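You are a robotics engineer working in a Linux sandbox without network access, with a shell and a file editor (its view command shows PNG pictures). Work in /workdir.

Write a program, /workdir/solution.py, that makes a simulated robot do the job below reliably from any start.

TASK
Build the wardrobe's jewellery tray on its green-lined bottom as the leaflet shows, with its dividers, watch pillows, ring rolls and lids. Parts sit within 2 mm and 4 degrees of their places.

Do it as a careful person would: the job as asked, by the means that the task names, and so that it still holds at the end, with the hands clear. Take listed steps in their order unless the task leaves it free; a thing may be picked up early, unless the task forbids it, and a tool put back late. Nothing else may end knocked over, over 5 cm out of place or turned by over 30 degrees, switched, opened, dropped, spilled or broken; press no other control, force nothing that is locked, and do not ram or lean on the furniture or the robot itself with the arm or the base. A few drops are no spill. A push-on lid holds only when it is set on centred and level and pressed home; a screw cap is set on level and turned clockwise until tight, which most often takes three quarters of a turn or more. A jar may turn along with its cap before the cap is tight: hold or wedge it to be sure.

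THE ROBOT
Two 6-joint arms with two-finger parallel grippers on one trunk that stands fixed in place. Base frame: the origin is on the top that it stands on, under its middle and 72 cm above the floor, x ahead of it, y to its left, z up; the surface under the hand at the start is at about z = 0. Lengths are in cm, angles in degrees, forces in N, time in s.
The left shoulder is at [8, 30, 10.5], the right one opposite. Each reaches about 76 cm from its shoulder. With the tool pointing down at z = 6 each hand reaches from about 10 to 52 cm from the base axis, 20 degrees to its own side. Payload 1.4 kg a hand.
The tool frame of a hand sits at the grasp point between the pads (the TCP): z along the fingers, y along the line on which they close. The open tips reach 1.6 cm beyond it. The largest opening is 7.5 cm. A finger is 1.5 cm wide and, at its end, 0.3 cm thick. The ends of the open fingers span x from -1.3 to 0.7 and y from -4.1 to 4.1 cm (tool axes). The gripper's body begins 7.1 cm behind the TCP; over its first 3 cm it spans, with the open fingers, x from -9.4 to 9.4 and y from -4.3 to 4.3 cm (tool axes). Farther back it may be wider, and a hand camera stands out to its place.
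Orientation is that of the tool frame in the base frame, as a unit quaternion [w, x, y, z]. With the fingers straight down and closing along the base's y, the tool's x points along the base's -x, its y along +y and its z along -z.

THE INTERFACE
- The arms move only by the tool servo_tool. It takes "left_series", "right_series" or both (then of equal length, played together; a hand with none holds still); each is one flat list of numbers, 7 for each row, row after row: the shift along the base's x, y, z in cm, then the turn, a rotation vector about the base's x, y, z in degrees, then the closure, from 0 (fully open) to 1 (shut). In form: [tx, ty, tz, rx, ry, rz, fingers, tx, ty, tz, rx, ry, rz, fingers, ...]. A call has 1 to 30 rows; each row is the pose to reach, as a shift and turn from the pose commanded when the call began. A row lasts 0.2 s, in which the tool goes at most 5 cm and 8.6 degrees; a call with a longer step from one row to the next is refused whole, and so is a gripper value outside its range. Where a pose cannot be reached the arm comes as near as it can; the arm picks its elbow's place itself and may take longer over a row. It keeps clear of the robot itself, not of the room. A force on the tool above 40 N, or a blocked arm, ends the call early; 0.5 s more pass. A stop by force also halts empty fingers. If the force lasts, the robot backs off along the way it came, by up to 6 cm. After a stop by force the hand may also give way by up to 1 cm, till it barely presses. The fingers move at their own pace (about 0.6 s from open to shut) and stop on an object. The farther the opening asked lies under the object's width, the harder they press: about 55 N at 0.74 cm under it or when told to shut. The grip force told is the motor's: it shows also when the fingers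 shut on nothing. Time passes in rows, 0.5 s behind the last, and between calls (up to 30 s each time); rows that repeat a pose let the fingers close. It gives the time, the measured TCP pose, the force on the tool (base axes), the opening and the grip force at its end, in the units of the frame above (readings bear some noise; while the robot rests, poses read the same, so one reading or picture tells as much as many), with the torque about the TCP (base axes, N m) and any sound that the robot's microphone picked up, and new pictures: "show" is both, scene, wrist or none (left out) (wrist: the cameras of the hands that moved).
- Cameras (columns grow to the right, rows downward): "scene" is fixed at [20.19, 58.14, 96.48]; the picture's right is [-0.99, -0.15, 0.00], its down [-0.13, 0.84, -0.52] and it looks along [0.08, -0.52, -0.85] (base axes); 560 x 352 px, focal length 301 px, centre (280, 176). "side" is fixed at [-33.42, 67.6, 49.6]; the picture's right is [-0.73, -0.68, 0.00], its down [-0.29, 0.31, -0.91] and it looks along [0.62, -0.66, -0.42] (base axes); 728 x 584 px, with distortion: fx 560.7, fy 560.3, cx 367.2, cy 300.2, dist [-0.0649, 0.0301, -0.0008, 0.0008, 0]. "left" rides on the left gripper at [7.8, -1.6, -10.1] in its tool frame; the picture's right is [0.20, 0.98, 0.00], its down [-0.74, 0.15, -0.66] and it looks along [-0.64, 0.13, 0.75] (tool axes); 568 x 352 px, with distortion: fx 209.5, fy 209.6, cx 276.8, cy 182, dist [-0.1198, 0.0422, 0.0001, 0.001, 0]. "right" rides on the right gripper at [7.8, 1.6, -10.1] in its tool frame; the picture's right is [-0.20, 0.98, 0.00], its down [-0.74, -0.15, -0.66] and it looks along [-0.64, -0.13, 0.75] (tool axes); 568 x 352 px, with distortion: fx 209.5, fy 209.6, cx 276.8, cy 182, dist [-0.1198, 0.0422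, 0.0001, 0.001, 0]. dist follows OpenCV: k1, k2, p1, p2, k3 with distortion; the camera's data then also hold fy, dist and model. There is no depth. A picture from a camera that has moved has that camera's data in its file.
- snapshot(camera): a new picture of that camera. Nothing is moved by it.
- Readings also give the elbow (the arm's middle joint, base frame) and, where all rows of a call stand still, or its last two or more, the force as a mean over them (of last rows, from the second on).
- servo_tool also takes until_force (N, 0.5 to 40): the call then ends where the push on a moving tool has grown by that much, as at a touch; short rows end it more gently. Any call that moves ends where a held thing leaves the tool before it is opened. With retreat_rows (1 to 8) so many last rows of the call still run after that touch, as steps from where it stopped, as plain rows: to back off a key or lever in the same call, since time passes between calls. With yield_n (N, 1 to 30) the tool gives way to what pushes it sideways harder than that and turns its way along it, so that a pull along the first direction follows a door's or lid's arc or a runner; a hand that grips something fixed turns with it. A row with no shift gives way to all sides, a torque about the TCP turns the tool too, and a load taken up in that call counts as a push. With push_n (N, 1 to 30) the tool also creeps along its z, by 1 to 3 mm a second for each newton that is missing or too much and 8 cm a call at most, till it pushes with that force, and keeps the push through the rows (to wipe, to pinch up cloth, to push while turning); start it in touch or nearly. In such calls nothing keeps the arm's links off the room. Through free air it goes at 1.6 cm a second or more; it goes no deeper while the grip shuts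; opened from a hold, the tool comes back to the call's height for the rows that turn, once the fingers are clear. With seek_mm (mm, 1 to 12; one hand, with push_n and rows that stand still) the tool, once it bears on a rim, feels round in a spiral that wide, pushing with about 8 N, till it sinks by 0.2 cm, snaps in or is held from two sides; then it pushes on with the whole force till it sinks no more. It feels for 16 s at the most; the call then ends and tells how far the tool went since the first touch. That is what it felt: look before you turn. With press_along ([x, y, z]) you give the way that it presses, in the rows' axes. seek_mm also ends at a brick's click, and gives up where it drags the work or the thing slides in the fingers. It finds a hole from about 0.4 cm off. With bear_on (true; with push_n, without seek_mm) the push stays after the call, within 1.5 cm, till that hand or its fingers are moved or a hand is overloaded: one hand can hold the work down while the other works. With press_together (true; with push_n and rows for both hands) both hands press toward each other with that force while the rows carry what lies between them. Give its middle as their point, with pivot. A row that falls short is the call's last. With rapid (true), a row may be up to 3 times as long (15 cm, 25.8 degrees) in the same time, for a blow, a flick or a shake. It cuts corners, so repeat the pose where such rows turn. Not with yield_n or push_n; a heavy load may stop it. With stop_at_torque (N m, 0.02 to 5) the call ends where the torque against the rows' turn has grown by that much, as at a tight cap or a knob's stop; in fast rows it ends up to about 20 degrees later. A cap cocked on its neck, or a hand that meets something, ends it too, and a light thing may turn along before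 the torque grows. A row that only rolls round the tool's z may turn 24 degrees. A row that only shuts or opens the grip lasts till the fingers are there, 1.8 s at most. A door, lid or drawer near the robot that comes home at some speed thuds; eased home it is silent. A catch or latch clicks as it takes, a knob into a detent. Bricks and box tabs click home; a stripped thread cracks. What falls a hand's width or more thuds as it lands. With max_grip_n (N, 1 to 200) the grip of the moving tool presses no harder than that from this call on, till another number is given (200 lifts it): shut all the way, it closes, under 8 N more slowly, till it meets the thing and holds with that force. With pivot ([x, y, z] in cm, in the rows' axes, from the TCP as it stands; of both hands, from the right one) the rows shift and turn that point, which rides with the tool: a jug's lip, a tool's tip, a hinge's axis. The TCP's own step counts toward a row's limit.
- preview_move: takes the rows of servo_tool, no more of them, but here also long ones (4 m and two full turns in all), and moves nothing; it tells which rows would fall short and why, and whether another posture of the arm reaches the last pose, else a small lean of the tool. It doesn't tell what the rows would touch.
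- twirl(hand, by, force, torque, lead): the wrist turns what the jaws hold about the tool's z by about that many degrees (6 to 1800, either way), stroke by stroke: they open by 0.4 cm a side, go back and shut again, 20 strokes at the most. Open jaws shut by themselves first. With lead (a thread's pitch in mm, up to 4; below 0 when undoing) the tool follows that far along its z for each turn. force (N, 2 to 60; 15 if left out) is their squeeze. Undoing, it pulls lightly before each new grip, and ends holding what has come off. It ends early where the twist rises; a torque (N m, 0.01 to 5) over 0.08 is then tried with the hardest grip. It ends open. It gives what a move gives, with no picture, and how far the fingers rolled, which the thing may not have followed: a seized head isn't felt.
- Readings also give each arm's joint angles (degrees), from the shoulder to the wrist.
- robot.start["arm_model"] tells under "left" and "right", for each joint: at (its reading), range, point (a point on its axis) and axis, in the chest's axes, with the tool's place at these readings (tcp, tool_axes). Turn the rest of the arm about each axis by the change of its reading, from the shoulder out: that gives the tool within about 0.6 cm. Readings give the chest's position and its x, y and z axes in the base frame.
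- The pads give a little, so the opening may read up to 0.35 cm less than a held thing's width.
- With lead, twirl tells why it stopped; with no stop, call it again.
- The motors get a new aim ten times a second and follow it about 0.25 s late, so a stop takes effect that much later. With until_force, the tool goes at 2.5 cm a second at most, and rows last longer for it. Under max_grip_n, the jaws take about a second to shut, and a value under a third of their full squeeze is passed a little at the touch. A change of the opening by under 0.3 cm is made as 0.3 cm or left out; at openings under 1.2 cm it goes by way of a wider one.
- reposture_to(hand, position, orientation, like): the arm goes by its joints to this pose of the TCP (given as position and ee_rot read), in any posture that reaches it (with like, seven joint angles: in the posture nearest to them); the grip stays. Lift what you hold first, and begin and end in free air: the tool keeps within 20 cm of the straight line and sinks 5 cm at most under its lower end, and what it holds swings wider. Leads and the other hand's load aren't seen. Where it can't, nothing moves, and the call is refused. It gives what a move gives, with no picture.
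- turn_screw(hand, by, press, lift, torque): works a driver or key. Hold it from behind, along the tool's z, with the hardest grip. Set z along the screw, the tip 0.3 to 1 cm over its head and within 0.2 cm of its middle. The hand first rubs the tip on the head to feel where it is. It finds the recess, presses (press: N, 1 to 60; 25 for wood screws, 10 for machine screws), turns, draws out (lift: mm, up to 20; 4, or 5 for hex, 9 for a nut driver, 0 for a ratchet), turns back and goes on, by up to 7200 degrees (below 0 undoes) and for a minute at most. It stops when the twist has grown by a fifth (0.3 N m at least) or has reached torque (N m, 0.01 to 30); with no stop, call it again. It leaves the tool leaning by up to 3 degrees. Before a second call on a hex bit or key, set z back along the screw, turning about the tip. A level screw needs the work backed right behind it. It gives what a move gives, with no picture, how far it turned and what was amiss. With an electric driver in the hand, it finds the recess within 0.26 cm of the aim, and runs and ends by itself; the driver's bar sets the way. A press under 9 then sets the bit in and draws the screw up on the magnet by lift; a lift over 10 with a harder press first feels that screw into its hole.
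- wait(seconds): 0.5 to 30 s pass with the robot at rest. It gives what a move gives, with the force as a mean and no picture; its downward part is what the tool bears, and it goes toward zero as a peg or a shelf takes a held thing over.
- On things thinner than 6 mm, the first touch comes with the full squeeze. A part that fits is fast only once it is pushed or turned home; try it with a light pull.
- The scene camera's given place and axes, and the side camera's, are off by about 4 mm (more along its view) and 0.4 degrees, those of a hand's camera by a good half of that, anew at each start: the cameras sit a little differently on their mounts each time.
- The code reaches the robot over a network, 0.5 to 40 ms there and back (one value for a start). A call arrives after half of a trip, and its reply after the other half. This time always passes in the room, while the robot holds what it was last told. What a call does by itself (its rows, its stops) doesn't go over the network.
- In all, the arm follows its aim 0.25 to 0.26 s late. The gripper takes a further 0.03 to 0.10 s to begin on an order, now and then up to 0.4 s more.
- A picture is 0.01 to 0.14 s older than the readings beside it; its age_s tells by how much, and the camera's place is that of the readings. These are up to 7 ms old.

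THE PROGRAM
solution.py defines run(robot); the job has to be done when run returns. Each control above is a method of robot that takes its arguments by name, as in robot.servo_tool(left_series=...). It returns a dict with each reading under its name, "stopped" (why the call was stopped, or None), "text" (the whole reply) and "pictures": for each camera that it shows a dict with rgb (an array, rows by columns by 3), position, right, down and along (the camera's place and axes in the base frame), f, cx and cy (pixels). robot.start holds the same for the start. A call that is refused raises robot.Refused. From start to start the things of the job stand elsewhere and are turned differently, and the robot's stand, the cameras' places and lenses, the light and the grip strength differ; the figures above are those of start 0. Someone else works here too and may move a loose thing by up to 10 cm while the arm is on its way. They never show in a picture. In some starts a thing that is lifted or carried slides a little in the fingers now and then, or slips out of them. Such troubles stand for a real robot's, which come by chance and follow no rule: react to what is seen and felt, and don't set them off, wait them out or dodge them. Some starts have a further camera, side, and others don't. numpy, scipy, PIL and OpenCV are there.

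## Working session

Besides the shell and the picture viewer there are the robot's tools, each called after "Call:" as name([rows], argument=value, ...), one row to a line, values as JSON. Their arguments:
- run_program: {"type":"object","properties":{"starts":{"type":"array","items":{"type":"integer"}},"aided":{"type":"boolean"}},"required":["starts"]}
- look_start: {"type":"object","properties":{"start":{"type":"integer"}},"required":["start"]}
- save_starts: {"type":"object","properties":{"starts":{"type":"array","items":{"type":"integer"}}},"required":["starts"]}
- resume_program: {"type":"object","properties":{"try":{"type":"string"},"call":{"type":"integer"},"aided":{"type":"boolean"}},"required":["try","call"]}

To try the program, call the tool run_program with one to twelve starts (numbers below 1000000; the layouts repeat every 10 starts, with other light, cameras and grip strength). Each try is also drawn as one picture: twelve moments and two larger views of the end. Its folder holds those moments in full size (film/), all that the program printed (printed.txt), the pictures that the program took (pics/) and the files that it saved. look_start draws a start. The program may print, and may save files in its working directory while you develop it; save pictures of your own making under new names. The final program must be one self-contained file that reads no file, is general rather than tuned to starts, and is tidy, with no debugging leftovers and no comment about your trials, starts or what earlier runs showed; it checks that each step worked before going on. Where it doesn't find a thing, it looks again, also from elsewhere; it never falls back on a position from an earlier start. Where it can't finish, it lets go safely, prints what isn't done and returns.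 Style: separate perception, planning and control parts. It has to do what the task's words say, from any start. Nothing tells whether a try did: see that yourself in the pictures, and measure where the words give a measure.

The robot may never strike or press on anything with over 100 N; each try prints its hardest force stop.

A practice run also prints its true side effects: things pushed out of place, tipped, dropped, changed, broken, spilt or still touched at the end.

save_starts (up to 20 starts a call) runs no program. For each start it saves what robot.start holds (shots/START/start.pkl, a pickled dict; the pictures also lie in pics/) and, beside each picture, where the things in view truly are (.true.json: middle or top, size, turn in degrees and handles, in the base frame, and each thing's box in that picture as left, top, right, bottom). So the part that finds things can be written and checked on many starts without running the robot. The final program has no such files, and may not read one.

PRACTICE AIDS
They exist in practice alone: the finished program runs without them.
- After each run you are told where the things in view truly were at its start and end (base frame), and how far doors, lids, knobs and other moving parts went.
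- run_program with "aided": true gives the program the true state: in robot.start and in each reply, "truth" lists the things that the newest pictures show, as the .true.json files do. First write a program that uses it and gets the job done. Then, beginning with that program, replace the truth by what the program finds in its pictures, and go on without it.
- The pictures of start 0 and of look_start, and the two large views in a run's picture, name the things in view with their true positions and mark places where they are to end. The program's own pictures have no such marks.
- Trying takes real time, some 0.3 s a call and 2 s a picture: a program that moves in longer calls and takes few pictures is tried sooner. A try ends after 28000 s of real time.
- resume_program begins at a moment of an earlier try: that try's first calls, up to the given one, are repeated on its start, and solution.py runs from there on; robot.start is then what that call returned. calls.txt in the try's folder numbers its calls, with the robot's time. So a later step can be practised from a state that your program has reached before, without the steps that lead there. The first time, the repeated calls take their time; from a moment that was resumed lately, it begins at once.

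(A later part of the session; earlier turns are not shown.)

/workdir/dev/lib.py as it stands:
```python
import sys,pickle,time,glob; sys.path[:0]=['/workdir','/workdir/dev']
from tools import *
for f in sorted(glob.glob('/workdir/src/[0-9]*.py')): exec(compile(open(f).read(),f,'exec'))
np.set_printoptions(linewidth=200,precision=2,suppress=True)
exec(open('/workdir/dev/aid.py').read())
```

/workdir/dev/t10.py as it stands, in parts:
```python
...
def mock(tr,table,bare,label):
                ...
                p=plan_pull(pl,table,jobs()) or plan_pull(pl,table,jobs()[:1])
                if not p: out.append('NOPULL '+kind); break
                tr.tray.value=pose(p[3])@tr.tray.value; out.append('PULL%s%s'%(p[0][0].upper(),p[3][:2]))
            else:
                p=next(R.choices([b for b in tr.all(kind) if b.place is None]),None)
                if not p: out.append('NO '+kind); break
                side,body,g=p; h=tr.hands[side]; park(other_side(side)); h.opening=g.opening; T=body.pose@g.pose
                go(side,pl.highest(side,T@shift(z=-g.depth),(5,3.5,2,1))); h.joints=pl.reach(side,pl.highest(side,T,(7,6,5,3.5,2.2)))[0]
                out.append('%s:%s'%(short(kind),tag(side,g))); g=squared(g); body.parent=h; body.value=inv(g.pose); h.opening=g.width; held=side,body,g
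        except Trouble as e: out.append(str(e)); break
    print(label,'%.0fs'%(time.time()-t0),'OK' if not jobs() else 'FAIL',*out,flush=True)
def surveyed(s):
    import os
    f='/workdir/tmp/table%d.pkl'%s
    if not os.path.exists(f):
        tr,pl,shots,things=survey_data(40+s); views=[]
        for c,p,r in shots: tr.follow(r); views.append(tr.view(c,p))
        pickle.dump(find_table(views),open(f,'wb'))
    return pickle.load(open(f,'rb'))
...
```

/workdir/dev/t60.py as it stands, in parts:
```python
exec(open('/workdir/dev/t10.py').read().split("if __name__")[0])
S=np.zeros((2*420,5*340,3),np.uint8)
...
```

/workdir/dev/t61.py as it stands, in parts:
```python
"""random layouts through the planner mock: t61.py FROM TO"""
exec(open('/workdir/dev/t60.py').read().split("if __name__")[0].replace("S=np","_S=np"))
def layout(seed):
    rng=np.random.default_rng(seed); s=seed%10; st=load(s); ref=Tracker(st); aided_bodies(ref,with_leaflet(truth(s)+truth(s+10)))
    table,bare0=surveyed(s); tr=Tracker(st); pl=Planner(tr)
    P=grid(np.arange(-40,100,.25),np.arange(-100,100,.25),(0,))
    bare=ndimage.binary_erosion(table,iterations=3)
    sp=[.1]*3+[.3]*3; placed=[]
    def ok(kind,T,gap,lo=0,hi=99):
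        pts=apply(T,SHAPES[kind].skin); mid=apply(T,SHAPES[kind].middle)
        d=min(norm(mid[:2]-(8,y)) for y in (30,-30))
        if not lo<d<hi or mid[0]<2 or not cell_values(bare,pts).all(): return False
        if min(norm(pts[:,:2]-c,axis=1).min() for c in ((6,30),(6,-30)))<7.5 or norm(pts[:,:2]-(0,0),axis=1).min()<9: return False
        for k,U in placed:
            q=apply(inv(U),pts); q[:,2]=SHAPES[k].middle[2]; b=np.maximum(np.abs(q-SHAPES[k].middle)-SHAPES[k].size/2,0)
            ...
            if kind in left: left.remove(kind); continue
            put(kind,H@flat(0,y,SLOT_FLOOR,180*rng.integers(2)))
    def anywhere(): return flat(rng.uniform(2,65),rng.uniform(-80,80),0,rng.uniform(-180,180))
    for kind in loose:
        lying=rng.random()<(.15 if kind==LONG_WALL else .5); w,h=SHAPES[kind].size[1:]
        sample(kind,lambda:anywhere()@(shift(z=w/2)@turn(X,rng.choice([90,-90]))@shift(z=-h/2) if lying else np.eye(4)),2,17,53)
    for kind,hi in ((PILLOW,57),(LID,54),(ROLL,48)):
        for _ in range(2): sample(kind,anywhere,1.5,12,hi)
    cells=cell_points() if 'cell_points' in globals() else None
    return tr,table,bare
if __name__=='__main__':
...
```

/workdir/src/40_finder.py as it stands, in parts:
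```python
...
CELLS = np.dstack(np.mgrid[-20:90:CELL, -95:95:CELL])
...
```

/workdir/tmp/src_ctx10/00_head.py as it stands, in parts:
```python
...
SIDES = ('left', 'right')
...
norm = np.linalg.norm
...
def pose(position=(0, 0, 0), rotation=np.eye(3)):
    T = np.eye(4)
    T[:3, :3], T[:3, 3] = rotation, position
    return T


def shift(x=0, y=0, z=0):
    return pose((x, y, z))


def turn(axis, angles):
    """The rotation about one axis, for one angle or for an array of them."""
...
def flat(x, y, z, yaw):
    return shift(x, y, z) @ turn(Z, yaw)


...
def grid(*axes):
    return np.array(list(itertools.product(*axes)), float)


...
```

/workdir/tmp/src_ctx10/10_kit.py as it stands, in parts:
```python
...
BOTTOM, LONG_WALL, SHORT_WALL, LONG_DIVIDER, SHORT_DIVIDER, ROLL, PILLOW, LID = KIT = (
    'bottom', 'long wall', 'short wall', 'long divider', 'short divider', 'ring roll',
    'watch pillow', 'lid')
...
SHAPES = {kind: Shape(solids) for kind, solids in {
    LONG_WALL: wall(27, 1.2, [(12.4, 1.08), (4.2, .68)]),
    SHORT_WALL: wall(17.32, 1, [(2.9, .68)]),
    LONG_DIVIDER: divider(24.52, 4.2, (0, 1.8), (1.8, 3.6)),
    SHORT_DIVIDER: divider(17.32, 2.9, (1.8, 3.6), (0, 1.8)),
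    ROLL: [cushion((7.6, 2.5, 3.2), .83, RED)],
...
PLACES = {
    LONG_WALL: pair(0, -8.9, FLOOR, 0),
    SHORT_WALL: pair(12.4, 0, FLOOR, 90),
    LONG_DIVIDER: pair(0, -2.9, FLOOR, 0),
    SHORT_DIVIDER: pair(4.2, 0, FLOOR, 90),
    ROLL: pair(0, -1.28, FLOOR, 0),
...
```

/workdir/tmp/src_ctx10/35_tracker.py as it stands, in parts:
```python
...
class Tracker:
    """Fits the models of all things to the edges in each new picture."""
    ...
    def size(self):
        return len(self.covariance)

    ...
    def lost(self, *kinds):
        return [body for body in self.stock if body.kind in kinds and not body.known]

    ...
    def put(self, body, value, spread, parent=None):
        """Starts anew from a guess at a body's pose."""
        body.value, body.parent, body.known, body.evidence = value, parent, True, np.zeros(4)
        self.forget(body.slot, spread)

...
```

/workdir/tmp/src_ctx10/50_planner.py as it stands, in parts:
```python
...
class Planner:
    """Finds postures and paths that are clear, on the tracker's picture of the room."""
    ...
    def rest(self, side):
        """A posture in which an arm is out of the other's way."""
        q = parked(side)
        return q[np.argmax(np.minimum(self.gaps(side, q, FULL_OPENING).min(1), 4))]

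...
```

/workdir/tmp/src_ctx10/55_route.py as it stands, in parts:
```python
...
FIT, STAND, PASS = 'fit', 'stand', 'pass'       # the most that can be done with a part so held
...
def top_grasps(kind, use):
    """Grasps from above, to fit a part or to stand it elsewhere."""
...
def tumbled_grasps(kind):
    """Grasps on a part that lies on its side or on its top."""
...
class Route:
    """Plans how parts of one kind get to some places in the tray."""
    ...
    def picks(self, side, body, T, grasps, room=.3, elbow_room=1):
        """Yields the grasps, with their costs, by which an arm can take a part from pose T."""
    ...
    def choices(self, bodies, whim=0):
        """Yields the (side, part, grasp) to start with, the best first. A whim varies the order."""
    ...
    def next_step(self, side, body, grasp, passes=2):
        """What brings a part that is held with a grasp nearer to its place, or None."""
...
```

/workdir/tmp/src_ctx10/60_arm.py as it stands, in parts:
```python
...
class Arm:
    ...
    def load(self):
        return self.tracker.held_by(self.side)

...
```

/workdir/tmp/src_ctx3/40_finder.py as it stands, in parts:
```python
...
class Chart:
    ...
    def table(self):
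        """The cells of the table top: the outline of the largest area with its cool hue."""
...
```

```bash
cd /workdir && python - <<'E'
s=open('dev/t61.py').read()
s=s.replace('''.split("if __name__")[0].replace("S=np","_S=np")''','''.split("\\nif __name__")[0]''')
s=s.replace("    P=grid(np.arange(-40,100,.25),np.arange(-100,100,.25),(0,))\n","").replace("    cells=cell_points() if 'cell_points' in globals() else None\n","    for c in ((6,30),(6,-30),(0,0)): bare=bare&(norm(CELLS-c,axis=2)>8)\n")
open('dev/t61.py','w').write(s)
E
export OMP_NUM_THREADS=1 OPENBLAS_NUM_THREADS=1; (timeout 550 python dev/t61.py 0 30 2 > tmp/r0.txt 2>&1 &) ; timeout 550 python dev/t61.py 1 30 2 > tmp/r1.txt 2>&1; cat tmp/r0.txt tmp/r1.txt | cut -c1-260
```

```text
0 7s OK lwa:L0 lwa:R0>(21,-50,23) lwa:R0 swa:R10 swa:R30 ldi:L0 ldi:L0 sdi:R10 sdi:R20 rro:L0 rro:L10 wpi:L0 wpi:L30 lli:R0 lli:L30
2 10s OK lwa:L0 lwa:L20 swa:L10 swa:R0>(36,-35,63) swa:R0 ldi:L0 ldi:L0 sdi:R0 sdi:R0>(29,-35,3) sdi:R10 rro:L0 rro:L0 wpi:L0 wpi:L8>(42,24,115) wpi:L10 lli:R0 lli:L20
4 9s OK lwa:R0>(15,13,163) lwa:L20 lwa:L0>(19,10,19) lwa:L20 swa:L0 swa:L10 ldi:L0 ldi:L0 sdi:L0 sdi:L0 rro:L0 rro:L0 wpi:L0 wpi:L20 lli:L0 lli:L10
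6 7s OK lwa:L0 lwa:L10 swa:L0 swa:L0 ldi:L0 ldi:L0 sdi:L0 sdi:L0 rro:L0 rro:R20 wpi:L20 wpi:L20 lli:L0 lli:L30
8 12s OK lwa:L0 lwa:R0>(32,-4,-99) lwa:L0 swa:L0 swa:R0>(33,-9,112) swa:L10 ldi:L0 ldi:L0 sdi:L0 sdi:L0 rro:L10 rro:R0>(33,-2,49) rro:L0 wpi:L10 wpi:R0>(37,-2,138) wpi:L10 lli:L0 lli:L10
10 12s OK lwa:R0 lwa:L10>(15,56,174) lwa:L0 swa:R10 swa:R0>(10,-8,69) swa:L10 ldi:L0 ldi:L0 sdi:R20 sdi:R0>(10,-8,69) sdi:L0 rro:L0 rro:L10 wpi:L0 wpi:L10 lli:L0 lli:R20
12 27s FAIL lwa:L0 lwa:L0 swa:R10 swa:L20 ldi:L0 ldi:L0 sdi:R0>(17,0,-14) sdi:L0 sdi:R0>(17,0,-14) sdi:L0 rro:L20 rro:R0>(16,2,175) rro:L0 wpi:L30 wpi:R30 lli:L0 lli:L0>(15,10,13) lli:L0>(15,10,13) lli:L0>(15,10,13) lli:L0>(15,10,13) lli:L0>(15,10,13) lli:L0>(
14 10s OK lwa:L0 lwa:L0 swa:R0 swa:L10 ldi:L0 ldi:L0 sdi:R10 sdi:R0>(16,3,93) sdi:L0 rro:L10 rro:R20 wpi:L0 wpi:L40>(12,-9,89) wpi:L0 lli:L0 lli:L10
16 9s OK lwa:L0 lwa:L0>(46,51,108) lwa:L0 swa:L0 swa:L0 ldi:L0 ldi:L0 sdi:L0 sdi:L0 rro:L20 rro:L20>(35,14,-130) rro:L0 wpi:L10 wpi:L10>(36,15,-99) wpi:L10 lli:L0 lli:L10
18 9s OK lwa:L0 lwa:L0>(18,44,-10) lwa:L0 swa:L0 swa:L0 ldi:L0 ldi:L0 sdi:L0 sdi:L10 rro:L0 rro:R0>(15,-2,-177) rro:L0 wpi:L0 wpi:L10 lli:L0 lli:L30
20 18s OK lwa:L0 lwa:L0 swa:R10 swa:R0>(25,-1,155) swa:L0 ldi:L0 ldi:L0>HR0>(25,-1,155) ldi:L0 sdi:R20 sdi:R0>(25,-1,155) sdi:L0 rro:L20 rro:R30 wpi:L0 wpi:R0>(15,-2,-5) wpi:L0 lli:R10>(14,-5,-165) lli:L0 lli:R10>(14,-5,-165) lli:L0
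22 9s OK lwa:L0 lwa:L0>(44,34,75) lwa:L0 swa:R20 swa:R0>(19,-33,-86) swa:R0 ldi:L0 ldi:L0 sdi:R0 sdi:R0 rro:L0 rro:L0 wpi:L30 wpi:L30 lli:L0 lli:L20
24 10s OK lwa:L10 lwa:L0>(40,44,48) lwa:L0 swa:L0 swa:L0 ldi:L0 ldi:L0 sdi:L0 sdi:L10 rro:L0 rro:R8>(36,-6,-116) rro:L0 wpi:L0 wpi:L10 lli:R0 lli:R0>(37,-4,-95) lli:L0
26 10s OK lwa:L0 lwa:R0>(14,12,4) lwa:L0 swa:L0 swa:L20 ldi:L0 ldi:L0 sdi:L0 sdi:L0 rro:L0 rro:L0 wpi:L10 wpi:L20 lli:L0 lli:L20>(36,12,71) lli:L0
28 8s OK lwa:L0 lwa:L10>(48,35,-69) lwa:L0 swa:L0 swa:L0 ldi:L0 ldi:L0 sdi:L0 sdi:L0 rro:L0 rro:R20>(12,-12,0) rro:L0 wpi:L0 wpi:R0>(12,-12,0) wpi:L0 lli:L0 lli:L30
1 5s OK lwa:R0 lwa:R10 swa:R0 swa:R10 ldi:R10 ldi:R20 sdi:R0 sdi:R0 rro:R20 rro:L30 wpi:R0 wpi:L20 lli:R0 lli:R30
3 25s OK lwa:R0 lwa:L10>HR50>(57,-9,-29) lwa:L30 swa:R0 swa:R0 ldi:R0 ldi:R0 sdi:R0 sdi:R0 rro:R30 rro:L0>(10,-10,-14) rro:R0 wpi:R0 wpi:L20 lli:R0 lli:L0>(12,-9,89) lli:R0
5 15s OK lwa:R0>(13,-13,98) lwa:L0 lwa:L0>HR0>(14,-21,-79) lwa:L10 swa:L0 swa:L0 ldi:L0 ldi:L0 sdi:L10 sdi:L20 rro:L0 rro:L8>(38,43,88) rro:L0 wpi:L0 wpi:R0>(14,-4,9) wpi:L0 lli:L0 lli:L30
7 13s OK lwa:L0 lwa:L0>(22,4,-133) lwa:L0 swa:L10 PULLL[-4.   1.5] swa:R0>(22,5,39) swa:L20 ldi:L0 ldi:L0 sdi:L10 sdi:L20 rro:L0 rro:R0>(17,0,-7) rro:L0 wpi:L10 wpi:L27>(18,0,11) wpi:L10 lli:L0 lli:L20
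9 18s OK lwa:L0 lwa:L0>HR0>(5,8,166) lwa:L0 swa:L0 swa:L10 ldi:L0 ldi:L0 sdi:L10 sdi:L20 rro:L10 rro:L20 wpi:L0 wpi:L10 lli:L0 lli:R0>(14,5,-138) lli:L0
11 32s FAIL lwa:R0 lwa:L10 swa:R0 swa:L0>(40,10,58) swa:R20 ldi:R10 ldi:R10 sdi:R0 sdi:R0 rro:R0 rro:L20 wpi:R20 wpi:R10 lli:R0 lli:L0>(26,36,133) lli:L0>(26,36,133) lli:L0>(26,36,133) lli:L0>(26,36,133) lli:L0>(26,36,133) lli:L0>(26,36,133) lli:L0>(26,36,133)
13 9s OK lwa:R10 lwa:L0>(12,-4,28) lwa:R20 swa:R0 swa:R0 ldi:R20 ldi:L0>(15,-1,83) ldi:R0 sdi:R0 sdi:R0 rro:R0 rro:R10 wpi:R0 wpi:R8>(15,-2,-5) wpi:R0 lli:R0 lli:R0
15 6s OK lwa:L0 lwa:L30 swa:L0 swa:L10 ldi:L0 ldi:L0 sdi:L0 sdi:L0 rro:L0 rro:L0 wpi:L0 wpi:R20>(15,-11,141) wpi:L10 lli:L20 lli:L20
17 5s OK lwa:L0 lwa:L0 swa:L0 swa:L0 ldi:L0 ldi:L0 sdi:L0 sdi:L10 rro:L0 rro:L0 wpi:L0 wpi:R20>(39,1,110) wpi:L10 lli:L0 lli:L0
19 9s OK lwa:L0 lwa:L0 swa:L0 swa:L0 ldi:L0 ldi:L0 sdi:L10 sdi:R0>(14,5,163) sdi:L0 rro:L0 rro:L0 wpi:L30 wpi:R10>(15,3,179) wpi:L0 lli:L10 lli:L20
21 8s OK lwa:R10 lwa:L30 swa:R0 swa:R0>(16,-10,88) swa:R0 ldi:R10 ldi:R10 sdi:R0 sdi:R0 rro:R10 rro:R20 wpi:R0 wpi:L0>(15,-2,-5) wpi:R0 lli:R10 lli:R30
23 12s OK lwa:R0 lwa:R0>(17,-15,-48) lwa:R0 swa:R0 PULLR[-7.   1.5] swa:R0>(11,-14,139) swa:R20 ldi:R0 ldi:R0 sdi:R0 sdi:R0 rro:R0 rro:R10 wpi:L10>(12,-12,0) wpi:R0 wpi:L20>(13,-13,98) wpi:R10 lli:R0 lli:R30
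25 7s OK lwa:L0 lwa:L10 swa:L0 swa:L0 ldi:L0 ldi:L0 sdi:L0 sdi:L10 rro:L10 rro:R0>(23,9,10) rro:L0 wpi:L0 wpi:L25>(32,54,-90) wpi:L0 lli:L0 lli:L30
27 15s OK lwa:L10 lwa:L0>(23,9,22) lwa:L0 swa:L0 swa:L10>(16,8,30) swa:L0 ldi:L0 ldi:L20 sdi:L10 sdi:L10 rro:L0 rro:L41>(15,-1,83) rro:L0 wpi:R19>(15,9,-12) wpi:L0 PULLL[2. 0.] wpi:L31>(14,3,40) wpi:L10 lli:L0 lli:L20
29 7s OK lwa:L0 lwa:L0>(38,58,117) lwa:L0 swa:L0 swa:L10 ldi:L0 ldi:L0 sdi:L10 sdi:R20 rro:L0 rro:L0 wpi:R10 wpi:L30 lli:L0 lli:L0
```

```bash
cd /workdir && sed -i 's/g=squared(g); body.parent=h/g=g if kind==LID and g.use==FIT else squared(g); body.parent=h/' dev/t10.py && export OMP_NUM_THREADS=1 OPENBLAS_NUM_THREADS=1; (python dev/t61.py 11,12 > tmp/r2.txt; python dev/t61.py 30 230 2 > tmp/r0.txt 2>&1 &) ; python dev/t61.py 31 230 2 > tmp/r1.txt 2>&1; sleep 20; cat tmp/r2.txt | cut -c1-200; grep -c OK tmp/r0.txt tmp/r1.txt; grep -hv OK tmp/r0.txt tmp/r1.txt | cut -c1-300
```

```text
Still running in the background as job /tmp/bash_jobs.1000/796f05795de3 (pid 16373).
```

```bash
cd /workdir && cat /tmp/bash_jobs.1000/796f05795de3/stdout; wc -l tmp/r0.txt tmp/r1.txt
```

```text
11 7s OK lwa:R0 lwa:L10 swa:R0 swa:L0>(40,10,58) swa:R20 ldi:R10 ldi:R10 sdi:R0 sdi:R0 rro:R0 rro:L20 wpi:R20 wpi:R10 lli:R0 lli:L0
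12 8s OK lwa:L0 lwa:L0 swa:R10 swa:L20 ldi:L0 ldi:L0 sdi:R0>(17,0,-14) sdi:L0 sdi:R0>(17,0,-14) sdi:L0 rro:L20 rro:R0>(16,2,175) rro:L0 wpi:L30 wpi:R30 lli:L0 lli:L0
tmp/r0.txt:96
tmp/r1.txt:99
34 3s FAIL lwa:L0 lwa:R0>(17,13,-178) lwa:L0 swa:L0 NOPULL short wall
40 3s FAIL lwa:L0 lwa:R20 swa:L10 NOPULL short wall
142 1s FAIL lwa:L0 NO long wall
206 4s FAIL lwa:L0 lwa:L0>(14,12,4) lwa:L0 swa:L0 NOPULL short wall
217 6s FAIL lwa:L0>(29,5,-74) lwa:L0 lwa:L0>(28,4,126) lwa:L0 swa:L0 NOPULL short wall
  100 tmp/r0.txt
  100 tmp/r1.txt
  200 total
```

```bash
cd /workdir && python - <<'E'
import cv2,numpy as np
cv2.imwrite('tmp/a.png',np.hstack([cv2.imread('tmp/lay%d.png'%s) for s in (34,40,142,206,217)]))
E
grep -c PULL tmp/r0.txt tmp/r1.txt; cat tmp/r0.txt tmp/r1.txt | awk '{print $2}' | tr -d s | sort -n | tail -5
```

```text
tmp/r0.txt:13
tmp/r1.txt:10
19
19
20
24
32
```

View /workdir/tmp/a.png

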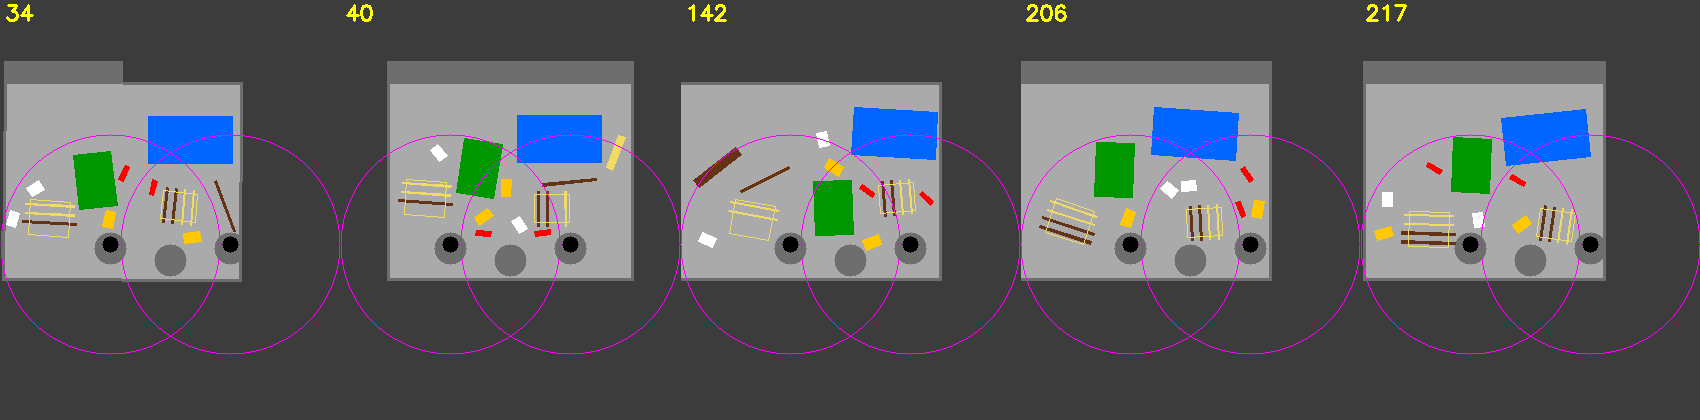

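```bash
cd /workdir && sed -n 95,215p src/40_finder.py
```

```text
        seen[..., CREAM] += (1 - odds.sum(2)) * (sample(view.warmth[..., None], uv)[..., 0] > .12)
        nearby = ndimage.maximum_filter(seen, (1 + slack, 1 + slack, 1))
        self.seen, self.nearby = (np.float16(a).reshape(len(self.rays), -1) for a in (seen, nearby))
        self.depth = self.eye[Z] / np.maximum(-self.rays[:, Z], .01)
        on_table = cell_values(table, self.eye + self.depth[:, None] * self.rays)
        self.expected = np.where(on_table, TABLE, UNKNOWN)
        self.depth[~view.clear[tuple(uv.reshape(-1, 2).astype(int).T[::-1])]] = 0
        self.include(bodies)

    def include(self, bodies):
        """Takes further things as known. Then reckons for each pixel what speaks for each material
        being there, what speaks against it, and whether the pixel can tell."""
        for body in bodies:
            depth, _, material, _ = cast(self.eye, self.rays, alone(body.shape, body.pose))
            front = (material >= 0) & (depth < self.depth)
            self.depth[front], self.expected[front] = depth[front], material[front]
        explained = np.take_along_axis(self.seen, self.expected[:, None], 1)
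        pro = (.7 * self.seen + .3 * self.nearby) * (1 - .7 * explained)
        contra = (1 - self.nearby) * (.3 + 2.7 * explained)
        tells = (self.expected[:, None] != np.arange(UNKNOWN + 1)) \
            & (self.expected[:, None] != UNKNOWN)
        self.gains = np.stack([pro * tells, contra * tells, tells], -1).astype(np.float16)

    def gain(self, points, materials):
        """The gains at points, less where the view is coarse and none where they are hidden."""
        uv, depth = self.view.project(points)
        u, v = np.moveaxis((np.clip(uv, 0, self.view.size - 2) / self.STRIDE + .25).astype(int), -1, 0)
        pixel = v * self.width + u
        shows = self.view.inside(uv, 2) & (depth > 2) & (depth < self.depth[pixel] + .5)
        sharpness = np.minimum(1, self.view.focal[0] / np.maximum(depth, 2) / 6)
        return self.gains[pixel, materials] * (shows * sharpness)[..., None]


SEATED, AT_REST, TUMBLED = range(3)     # how a thing may lie


class Search:
    """Seeks the pose in which one more thing of a kind explains the most of some views."""

    def __init__(self, kind, shape, how, witnesses, rng):
        self.kind, self.shape, self.how, self.witnesses, self.rng = kind, shape, how, witnesses, rng
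        self.probes = probes(shape, 600 if how == SEATED else 200).astype(np.float32)
        if how == SEATED:       # in a holder or the tray, parts hide all but each other's tops
            self.probes = self.probes[(self.probes[:, Z] > shape.high[Z] - 1) | (self.probes[:, 5] > 0)]

    def gains(self, poses, which=slice(None)):
        """For each pose the areas in all views that speak for it, against it, and that can tell."""
        rows, total = self.probes[which], np.zeros((len(poses), 3))
        points = apply_each(poses.astype(np.float32), rows[:, :3])
        middles = apply_each(poses, self.shape.middle[None])[:, 0]
        for witness in self.witnesses:
            uv, depth = witness.view.project(middles)
            near = np.flatnonzero(witness.view.inside(uv, -60) & (depth > 2))
            rays = witness.eye - middles[near]
            rays = (rays[:, None] @ poses[near, :3, :3])[:, 0] / norm(rays, axis=1)[:, None]
            area = np.maximum(rays @ rows[:, 3:6].T, 0) * np.where(rows[:, 6] == BRASS, 6, 1)
            total[near] += (area[:, None] @ witness.gain(points[near], rows[:, 6].astype(int)))[:, 0]
        return total

    def scatter(self, rest, table, count=3000):
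        """Poses like a given one, slid and turned to where the thing's colour is unexplained."""
        core = self.shape.solids[{BOTTOM: 1, LID: -1}.get(self.kind, 0)]
        cells = CELLS[::2, ::2][table[::2, ::2]]
        points = np.c_[cells, np.full(len(cells), apply(rest, core.cloud)[:, Z].mean())]
        pro, contra, _ = sum(witness.gain(points, core.material) for witness in self.witnesses).T
        anchors = cells[pro > .5 * contra + .2]
        if not len(anchors):
            return []
        poses = np.tile(rest, (count, 1, 1))
        poses[:, X, 3] += core.high[X] * self.rng.uniform(-.6, .6, count)
        poses = turn(Z, self.rng.uniform(0, 360, count)) @ poses
        poses[:, :2, 3] += self.rng.choice(anchors, count)
        return poses

    def climb(self, poses, spread):
        """Improves the best poses by ever smaller random steps, keeping ever fewer of them."""
        poses = poses[np.argsort(self.gains(poses, slice(40)) @ (-1, .15, 0))[:64]]
        for scale, kept in zip(np.geomspace(1, .08, 10), (48, 32, 16, 12, 8, 6, 4, 3, 2, 1)):
            steps = scale * np.array(spread) * self.rng.normal(size=(len(poses), 9 + 60 // kept, 6))
            steps[:, 0] = 0
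            tried = (poses @ pose(self.shape.middle))[:, None].repeat(steps.shape[1], 1)
            turns = Rotation.from_rotvec(steps[..., 3:].reshape(-1, 3), degrees=True).as_matrix()
            tried[..., :3, :3] = turns.reshape(len(poses), -1, 3, 3) @ tried[..., :3, :3]
            tried[..., :3, 3] += steps[..., :3]
            tried = tried @ pose(-self.shape.middle)
            gain = self.gains(tried.reshape(-1, 4, 4), slice(90 if kept > 10 else None))
            gain = gain.reshape(len(poses), -1, 3) @ (1, -min(1, .25 / scale), 0)
            poses = tried[np.arange(len(poses)), gain.argmax(1)][np.argsort(-gain.max(1))[:kept]]
        return poses[0]

    def match(self, T):
        pro, contra, most = self.gains(T[None])[0]
        if self.kind == LID and self.gains(T[None], self.probes[:, 6] == BRASS)[0] @ (1, 0, -.25) < 0:
            pro = 0
        return Match(pro - contra, most, T)


# A pose, the area that it explains in all views, and the most that it could.
Match = namedtuple('Match', 'gain most pose')


def rests(kind):
    """The poses in which a thing may rest over the origin."""
    size = SHAPES[kind].size
    on_side = shift(z=size[Y] / 2) @ turn(X, 90) @ shift(z=-size[Z] / 2)
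    if kind in BOARDS + CUSHIONS:
        return [np.eye(4), on_side]
    return [shift(z=.2 * (kind == BOTTOM))]


def ways_round(shape):
    """The four half turns, or none, that leave a thing's outline as it is."""
    about = pose(shape.middle)
    return [np.eye(4)] + [about @ turn(axis, 180) @ inv(about) for axis in (Z, X, Y)]


def like_before(body, T):
    """Of the poses that look like T, the one that is upright and heads as the body did."""
    ways = ways_round(body.shape)[:4 if body.kind in BOARDS + CUSHIONS else 2]
    return max((T @ way for way in ways), key=lambda W: 9 * W[Z, Z] + W[:3, X] @ body.value[:3, X])
```

```bash
cd /workdir && cat > dev/t62.py <<'E'
"""which lying parts can be taken, by distance and bearing"""
exec(open('/workdir/dev/t10.py').read().split("\nif __name__")[0])
st=load(0); table,_=surveyed(0); table=np.ones_like(table); bare=table.copy()
for c in ((6,30),(6,-30),(0,0)): bare=bare&(norm(CELLS-c,axis=2)>8)
cases={'wall flat':(LONG_WALL,90),'swall flat':(SHORT_WALL,90),'div flat':(LONG_DIVIDER,90),'roll side':(ROLL,90),'pillow side':(PILLOW,90),'wall up':(LONG_WALL,0),'roll up':(ROLL,0),'pillow up':(PILLOW,0),'lid up':(LID,0)}
for name in list(cases)[int(sys.argv[1])::2]:
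    kind,roll=cases[name]; w,h=SHAPES[kind].size[1:]; out=[]
    for d in ((36,42,46,50,54,58) if roll else (54,58,62,66)):
        s=''
        for yaw in (0,30,60,90,120,150):
            tr=Tracker(st); pl=Planner(tr)
            for side in SIDES: tr.hands[side].joints=pl.rest(side)
            tr.put(tr.tray,flat(30,-2,.3,90),[.1]*6); b=tr.lost(kind)[0]
            tr.put(b,flat(8,30,0,20)@flat(d,0,0,yaw)@(shift(z=w/2)@turn(X,roll)@shift(z=-h/2) if roll else np.eye(4)),[.1]*6)
            R=Route(pl,bare,kind,PLACES[kind]); c=next(R.choices([b]),None)
            s+='+' if c else 'p' if next(R.picks('left',b,b.pose,top_grasps(kind,STAND)+tumbled_grasps(kind)),None) else '.'
        out.append('%d:%s'%(d,s))
    print('%-12s'%name,*out,flush=True)
E
export OMP_NUM_THREADS=1 OPENBLAS_NUM_THREADS=1; (timeout 570 python dev/t62.py 0 > tmp/r0.txt 2>&1 &) ; timeout 570 python dev/t62.py 1 > tmp/r1.txt 2>&1; sleep 5; cat tmp/r0.txt tmp/r1.txt
```

```text
wall flat    36:++++++ 42:++++++ 46:++++++ 50:+++.++ 54:+++.++ 58:+++.++
div flat     36:++++++ 42:++++++ 46:++++++ 50:+++.++ 54:+++.++ 58:++..++
swall flat   36:++++++ 42:++++++ 46:++++++ 50:+++.++ 54:+++.++ 58:++..++
```

```bash
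cd /workdir && cat > dev/t63.py <<'E'
"""which lying cushions can be taken, by distance and bearing"""
exec(open('/workdir/dev/t62.py').read().split("cases=")[0])
kind=(ROLL,PILLOW)[int(sys.argv[1])]; w,h=SHAPES[kind].size[1:]
for d in map(int,sys.argv[2:]):
    s=''; t0=time.time()
    for yaw in (0,45,90,135):
        tr=Tracker(st); pl=Planner(tr)
        for side in SIDES: tr.hands[side].joints=pl.rest(side)
        tr.put(tr.tray,flat(30,-2,.3,90),[.1]*6); b=tr.lost(kind)[0]
        tr.put(b,flat(8,30,0,20)@flat(d,0,0,yaw)@(shift(z=w/2)@turn(X,90)@shift(z=-h/2)),[.1]*6)
        R=Route(pl,bare,kind,PLACES[kind]); c=next(R.choices([b]),None)
        s+='+' if c else 'p' if next(R.picks('left',b,b.pose,top_grasps(kind,STAND)+tumbled_grasps(kind)),None) else '.'
    print(kind,d,s,'%.0fs'%(time.time()-t0),flush=True)
E
export OMP_NUM_THREADS=1 OPENBLAS_NUM_THREADS=1; (timeout 400 python dev/t63.py 0 20 28 34 40 46 > tmp/r0.txt 2>&1 &) ; timeout 400 python dev/t63.py 1 20 28 34 40 46 > tmp/r1.txt 2>&1; sleep 5; cat tmp/r0.txt tmp/r1.txt
```

```text
ring roll 20 ++++ 78s
ring roll 28 p+++ 107s
ring roll 34 p+++ 108s
ring roll 40 pp++ 102s
watch pillow 20 p+++ 93s
watch pillow 28 p+++ 114s
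watch pillow 34 p+++ 114s
```

```bash
cd /workdir && for f in runs/*/log.txt; do awk -v f=$f '/TAKE/{k=$0} /PASS /{ if (k !~ /wall/) print f, substr(k,1,90), "||", $0}' $f; done | head -20; echo; grep -h "left the tool\|slipped out" runs/0[23]*/log.txt | grep TROUBLE | wc -l; for f in runs/0[23]*/log.txt; do awk -v f=$f '/TAKE/{k=$3" "$4; if($3=="lid")k="lid"} /TROUBLE.*(left the tool|slipped out)/{s=1} /FOUND/{ if(s){ t=""; for(i=3;i<=NF;i++) if($i ~ /~|LOST/) t=t" "$i; print f,k,t; s=0}}' $f; done; ls runs | cut -d_ -f1 | uniq -c | tail -15
```

```text
runs/025_start78/log.txt [595|233|1416] TAKE watch pillow left 38.17 43.54 2.56 pass tilt 0 at 2.00 -2.15 1.90 || [604|237|1444] PASS 29.04 -7.28 13.57 stand

12
runs/023_start78/log.txt short wall 
runs/023_start78/log.txt watch pillow  wpi(38,45,2.4)~
runs/025_start78/log.txt watch pillow  wpi(38,44,2.6)~
runs/026_start71/log.txt lid 
runs/031_start90/log.txt long wall 
runs/031_start95/log.txt ring roll 
runs/031_start96/log.txt lid 
runs/031_start99/log.txt long wall 
runs/032_start100/log.txt lid 
runs/032_start103/log.txt long wall  lwa(54,9,0.6)~
runs/032_start106/log.txt long wall  lwa(19,55,4.7)~ lwa(4,63,0.6)~
runs/032_start106/log.txt lid 
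      6 018
      1 019
      2 020
      1 021
      1 022
      7 023
      1 024
      1 025
      1 026
      1 027
     10 028
      1 029
      1 030
     12 031
      8 032
```

```bash
cd /workdir && cat > dev/t64.py <<'E'
"""which grasps on a lying cushion can be passed on"""
exec(open('/workdir/dev/t62.py').read().split("cases=")[0])
kind=(ROLL,PILLOW)[int(sys.argv[1])]; w,h=SHAPES[kind].size[1:]
tr=Tracker(st); pl=Planner(tr)
for side in SIDES: tr.hands[side].joints=pl.rest(side)
tr.put(tr.tray,flat(30,-2,.3,90),[.1]*6); b=tr.lost(kind)[0]
tr.put(b,flat(8,30,0,20)@flat(28,0,0,0)@(shift(z=w/2)@turn(X,90)@shift(z=-h/2)),[.1]*6)
R=Route(pl,bare,kind,PLACES[kind]); picks=list(R.picks('left',b,b.pose,tumbled_grasps(kind)))
print(kind,len(tumbled_grasps(kind)),len(picks))
for i,g in enumerate(picks):
    t0=time.time(); s=R.next_step('left',b,g); T=b.pose@g.pose
    print(i,'x %.1f'%g.pose[0,3],'zx %.2f'%g.pose[0,2],'xx %.1f'%g.pose[0,0],'cost %.1f'%g.cost,'-' if not s else (s.action,s.grasp.use,s.grasp.pose[0,[3,2,0]].round(1)),'%.1fs'%(time.time()-t0),flush=True)
E
export OMP_NUM_THREADS=1 OPENBLAS_NUM_THREADS=1; (timeout 400 python dev/t64.py 0 > tmp/r0.txt 2>&1 &) ; timeout 400 python dev/t64.py 1 > tmp/r1.txt 2>&1; sleep 15; paste <(cut -c1-80 tmp/r0.txt) <(cut -c1-80 tmp/r1.txt) | column -t -s$'\t'
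```

```text
bash: column: command not found
```

```bash
cd /workdir && cut -c1-90 tmp/r0.txt; cut -c1-90 tmp/r1.txt
```

```text
ring roll 180 20
0 x -2.0 zx 0.00 xx -1.0 cost 0.7 - 1.8s
1 x 2.0 zx 0.00 xx -1.0 cost 0.7 - 1.7s
2 x 0.0 zx 0.00 xx -1.0 cost 1.0 - 1.1s
3 x -2.0 zx 0.17 xx -1.0 cost 1.5 - 1.8s
4 x 2.0 zx 0.17 xx -1.0 cost 1.5 - 1.8s
5 x -2.0 zx -0.17 xx -1.0 cost 1.7 - 1.6s
6 x 0.0 zx 0.17 xx -1.0 cost 1.8 - 1.1s
7 x 2.0 zx -0.17 xx -1.0 cost 1.9 - 1.7s
8 x 0.0 zx -0.17 xx -1.0 cost 2.1 - 1.1s
9 x 2.0 zx 0.34 xx -0.9 cost 2.3 - 2.0s
10 x -2.0 zx 0.34 xx -0.9 cost 2.3 - 2.1s
11 x 0.0 zx 0.34 xx -0.9 cost 2.6 - 1.2s
12 x 2.0 zx 0.50 xx -0.9 cost 3.1 - 2.2s
13 x -2.0 zx 0.50 xx -0.9 cost 3.2 - 2.1s
14 x -2.0 zx -0.34 xx -0.9 cost 3.3 - 1.6s
15 x 0.0 zx 0.50 xx -0.9 cost 3.5 - 1.1s
16 x 2.0 zx 0.64 xx -0.8 cost 4.0 - 2.1s
17 x -2.0 zx 0.64 xx -0.8 cost 4.1 - 2.0s
18 x 0.0 zx 0.64 xx -0.8 cost 4.4 - 1.1s
19 x 0.0 zx -0.34 xx -0.9 cost 4.6 - 1.1s
watch pillow 180 18
0 x -2.0 zx 0.00 xx -1.0 cost 0.8 - 2.0s
1 x 2.0 zx 0.00 xx -1.0 cost 0.8 - 1.9s
2 x 0.0 zx 0.00 xx -1.0 cost 1.1 - 1.1s
3 x -2.0 zx 0.17 xx -1.0 cost 1.5 - 2.0s
4 x 2.0 zx 0.17 xx -1.0 cost 1.5 - 1.9s
5 x 0.0 zx 0.17 xx -1.0 cost 1.8 - 1.0s
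6 x -2.0 zx -0.17 xx -1.0 cost 1.9 - 1.7s
7 x 2.0 zx -0.17 xx -1.0 cost 2.3 - 1.6s
8 x -2.0 zx 0.34 xx -0.9 cost 2.3 - 1.9s
9 x 2.0 zx 0.34 xx -0.9 cost 2.3 - 2.0s
10 x 0.0 zx -0.17 xx -1.0 cost 2.4 - 1.1s
11 x 0.0 zx 0.34 xx -0.9 cost 2.6 - 1.1s
12 x 2.0 zx 0.50 xx -0.9 cost 3.1 - 2.0s
13 x -2.0 zx 0.50 xx -0.9 cost 3.1 - 1.9s
14 x 0.0 zx 0.50 xx -0.9 cost 3.5 - 1.0s
15 x 2.0 zx 0.64 xx -0.8 cost 4.0 - 1.9s
16 x -2.0 zx 0.64 xx -0.8 cost 4.1 - 1.9s
17 x 0.0 zx 0.64 xx -0.8 cost 4.4 - 1.0s
```

```bash
cd /workdir && sed 's/turn(X,90)/turn(X,-90)/; s/(0,45,90,135)/(0,45)/' dev/t63.py > dev/t65.py; export OMP_NUM_THREADS=1 OPENBLAS_NUM_THREADS=1; (timeout 500 python dev/t65.py 0 20 28 34 40 46 52 > tmp/r0.txt 2>&1 &) ; timeout 500 python dev/t65.py 1 20 28 34 40 46 52 > tmp/r1.txt 2>&1; sleep 15; cat tmp/r0.txt tmp/r1.txt
```

```text
ring roll 20 ++ 4s
ring roll 28 ++ 6s
ring roll 34 ++ 6s
ring roll 40 ++ 10s
ring roll 46 pp 42s
ring roll 52 pp 18s
watch pillow 20 ++ 3s
watch pillow 28 ++ 5s
watch pillow 34 ++ 6s
watch pillow 40 p+ 41s
watch pillow 46 pp 39s
watch pillow 52 pp 17s
```

```bash
cd /workdir && sed -n 216,262p src/40_finder.py; grep -n "bare_table" src/*.py; cat dev/ed.py; grep -n "def resting" -B1 -A4 src/35_tracker.py
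```

```text
def mark_evidence(body, T, view, others):
    """How much a view speaks for a board's grooves, notches and holes being where they are in
    pose T: they should look different from the wood beside them."""
    points, normals = apply(T, MARKS[body.kind][:, :3]), MARKS[body.kind][:, 3:] @ T[:3, :3].T
    inward = -np.sign(MARKS[body.kind][:, :1]) * T[:3, X]
    rays = view.pose[:3, 3] - points
    lines = points[:, None] + np.array([-.2, 0, .2, 1.3, 1.7])[:, None] * inward[:, None]
    uv, depth = view.project(lines)
    scene = Scene([(b.shape, b.pose) for b in others] + view.robot.things, view.robot.balls)
    free = cast(view.pose[:3, 3], -rays, scene)[0] > .98
    facing = np.clip((rays * normals).sum(1) / norm(rays, axis=1) - .2, 0, .5)
    weight = free * view.inside(uv).all(1) * (depth.min(1) > 2) * facing \
        * np.clip(norm(uv[:, 3] - uv[:, 1], axis=1) / 1.3 - 2, 0, 8)
    colours = sample(view.rgb, uv) + 8
    beside = colours[:, 3:].mean(1, keepdims=True)
    contrast = (norm(colours[:, :3] - beside, axis=2) / norm(beside, axis=2)).max(1)
    return weight @ (np.minimum(contrast, .45) - .2)


class Finder:
    """Keeps the tracker's list of things complete and true."""

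    LANDMARKS = (BOTTOM, *CUSHIONS, *HOLDERS)

    def __init__(self, tracker):
        self.tracker, self.rng = tracker, np.random.default_rng(0)
        self.table = self.bare_table = None

    def within(self, reach):
        """The table's cells that are no farther than this from an arm's base."""
        return self.table & np.any([norm(CELLS - hand.chain.base[:2], axis=2) < reach
                                    for hand in self.tracker.hands.values()], 0)

    def witnesses(self, views, rough=False):
        return [Witness(view, self.within(72), self.tracker.resting,
                        14 if rough and view.camera in SIDES else 2) for view in views]

    def overlaps(self, shape, T, how):
        """Whether a shape in a pose would stand in the way of a known thing."""
        core = apply(T, shape.middle + .7 * (shape.skin - shape.middle))
        sole = core * (1, 1, 0) + (0, 0, max(0, apply(T, shape.skin)[:, Z].min()) + .3)
        points = np.vstack([core, sole]) if how == AT_REST else core
        return core[:, Z].min() < -.4 or any(
            how != SEATED and body.shape.distance(apply(inv(body.pose), points)).min() < -.25
            or body.kind in PLACES and shape.distance(apply(inv(T), body.middle)) < .3
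            for body in self.tracker.bodies)
src/40_finder.py:243:        self.table = self.bare_table = None
src/40_finder.py:329:        self.table, self.bare_table = find_table(views)
src/55_route.py:86:    def __init__(self, planner, bare_table, kind, places, least=LIMIT_MARGIN + .5):
src/55_route.py:87:        self.planner, self.tracker, self.bare_table = planner, planner.tracker, bare_table
src/55_route.py:167:        on_table = cell_values(self.bare_table, outline).all(1)
src/70_job.py:98:        return Route(self.planner, self.finder.bare_table, kind, places)
def sub(f,a,b,n=1):
    f=f if '/' in f else __import__('glob').glob('/workdir/src/%s*'%f)[0]
    s=open(f).read(); assert a in s,(f,a); open(f,'w').write(s.replace(a,b) if n==0 else s.replace(a,b,n))
def span(f,a,z,b):
    """replace from marker a up to (not including) marker z"""
    f=f if '/' in f else __import__('glob').glob('/workdir/src/%s*'%f)[0]
    s=open(f).read(); i=s.index(a); j=s.index(z,i+1) if z else len(s); open(f,'w').write(s[:i]+b+s[j:])
175-    @property
176:    def resting(self):
177-        return [body for body in self.bodies if not body.is_held]
178-
179-    def all(self, kind):
180-        return [body for body in self.bodies if body.kind == kind]
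```

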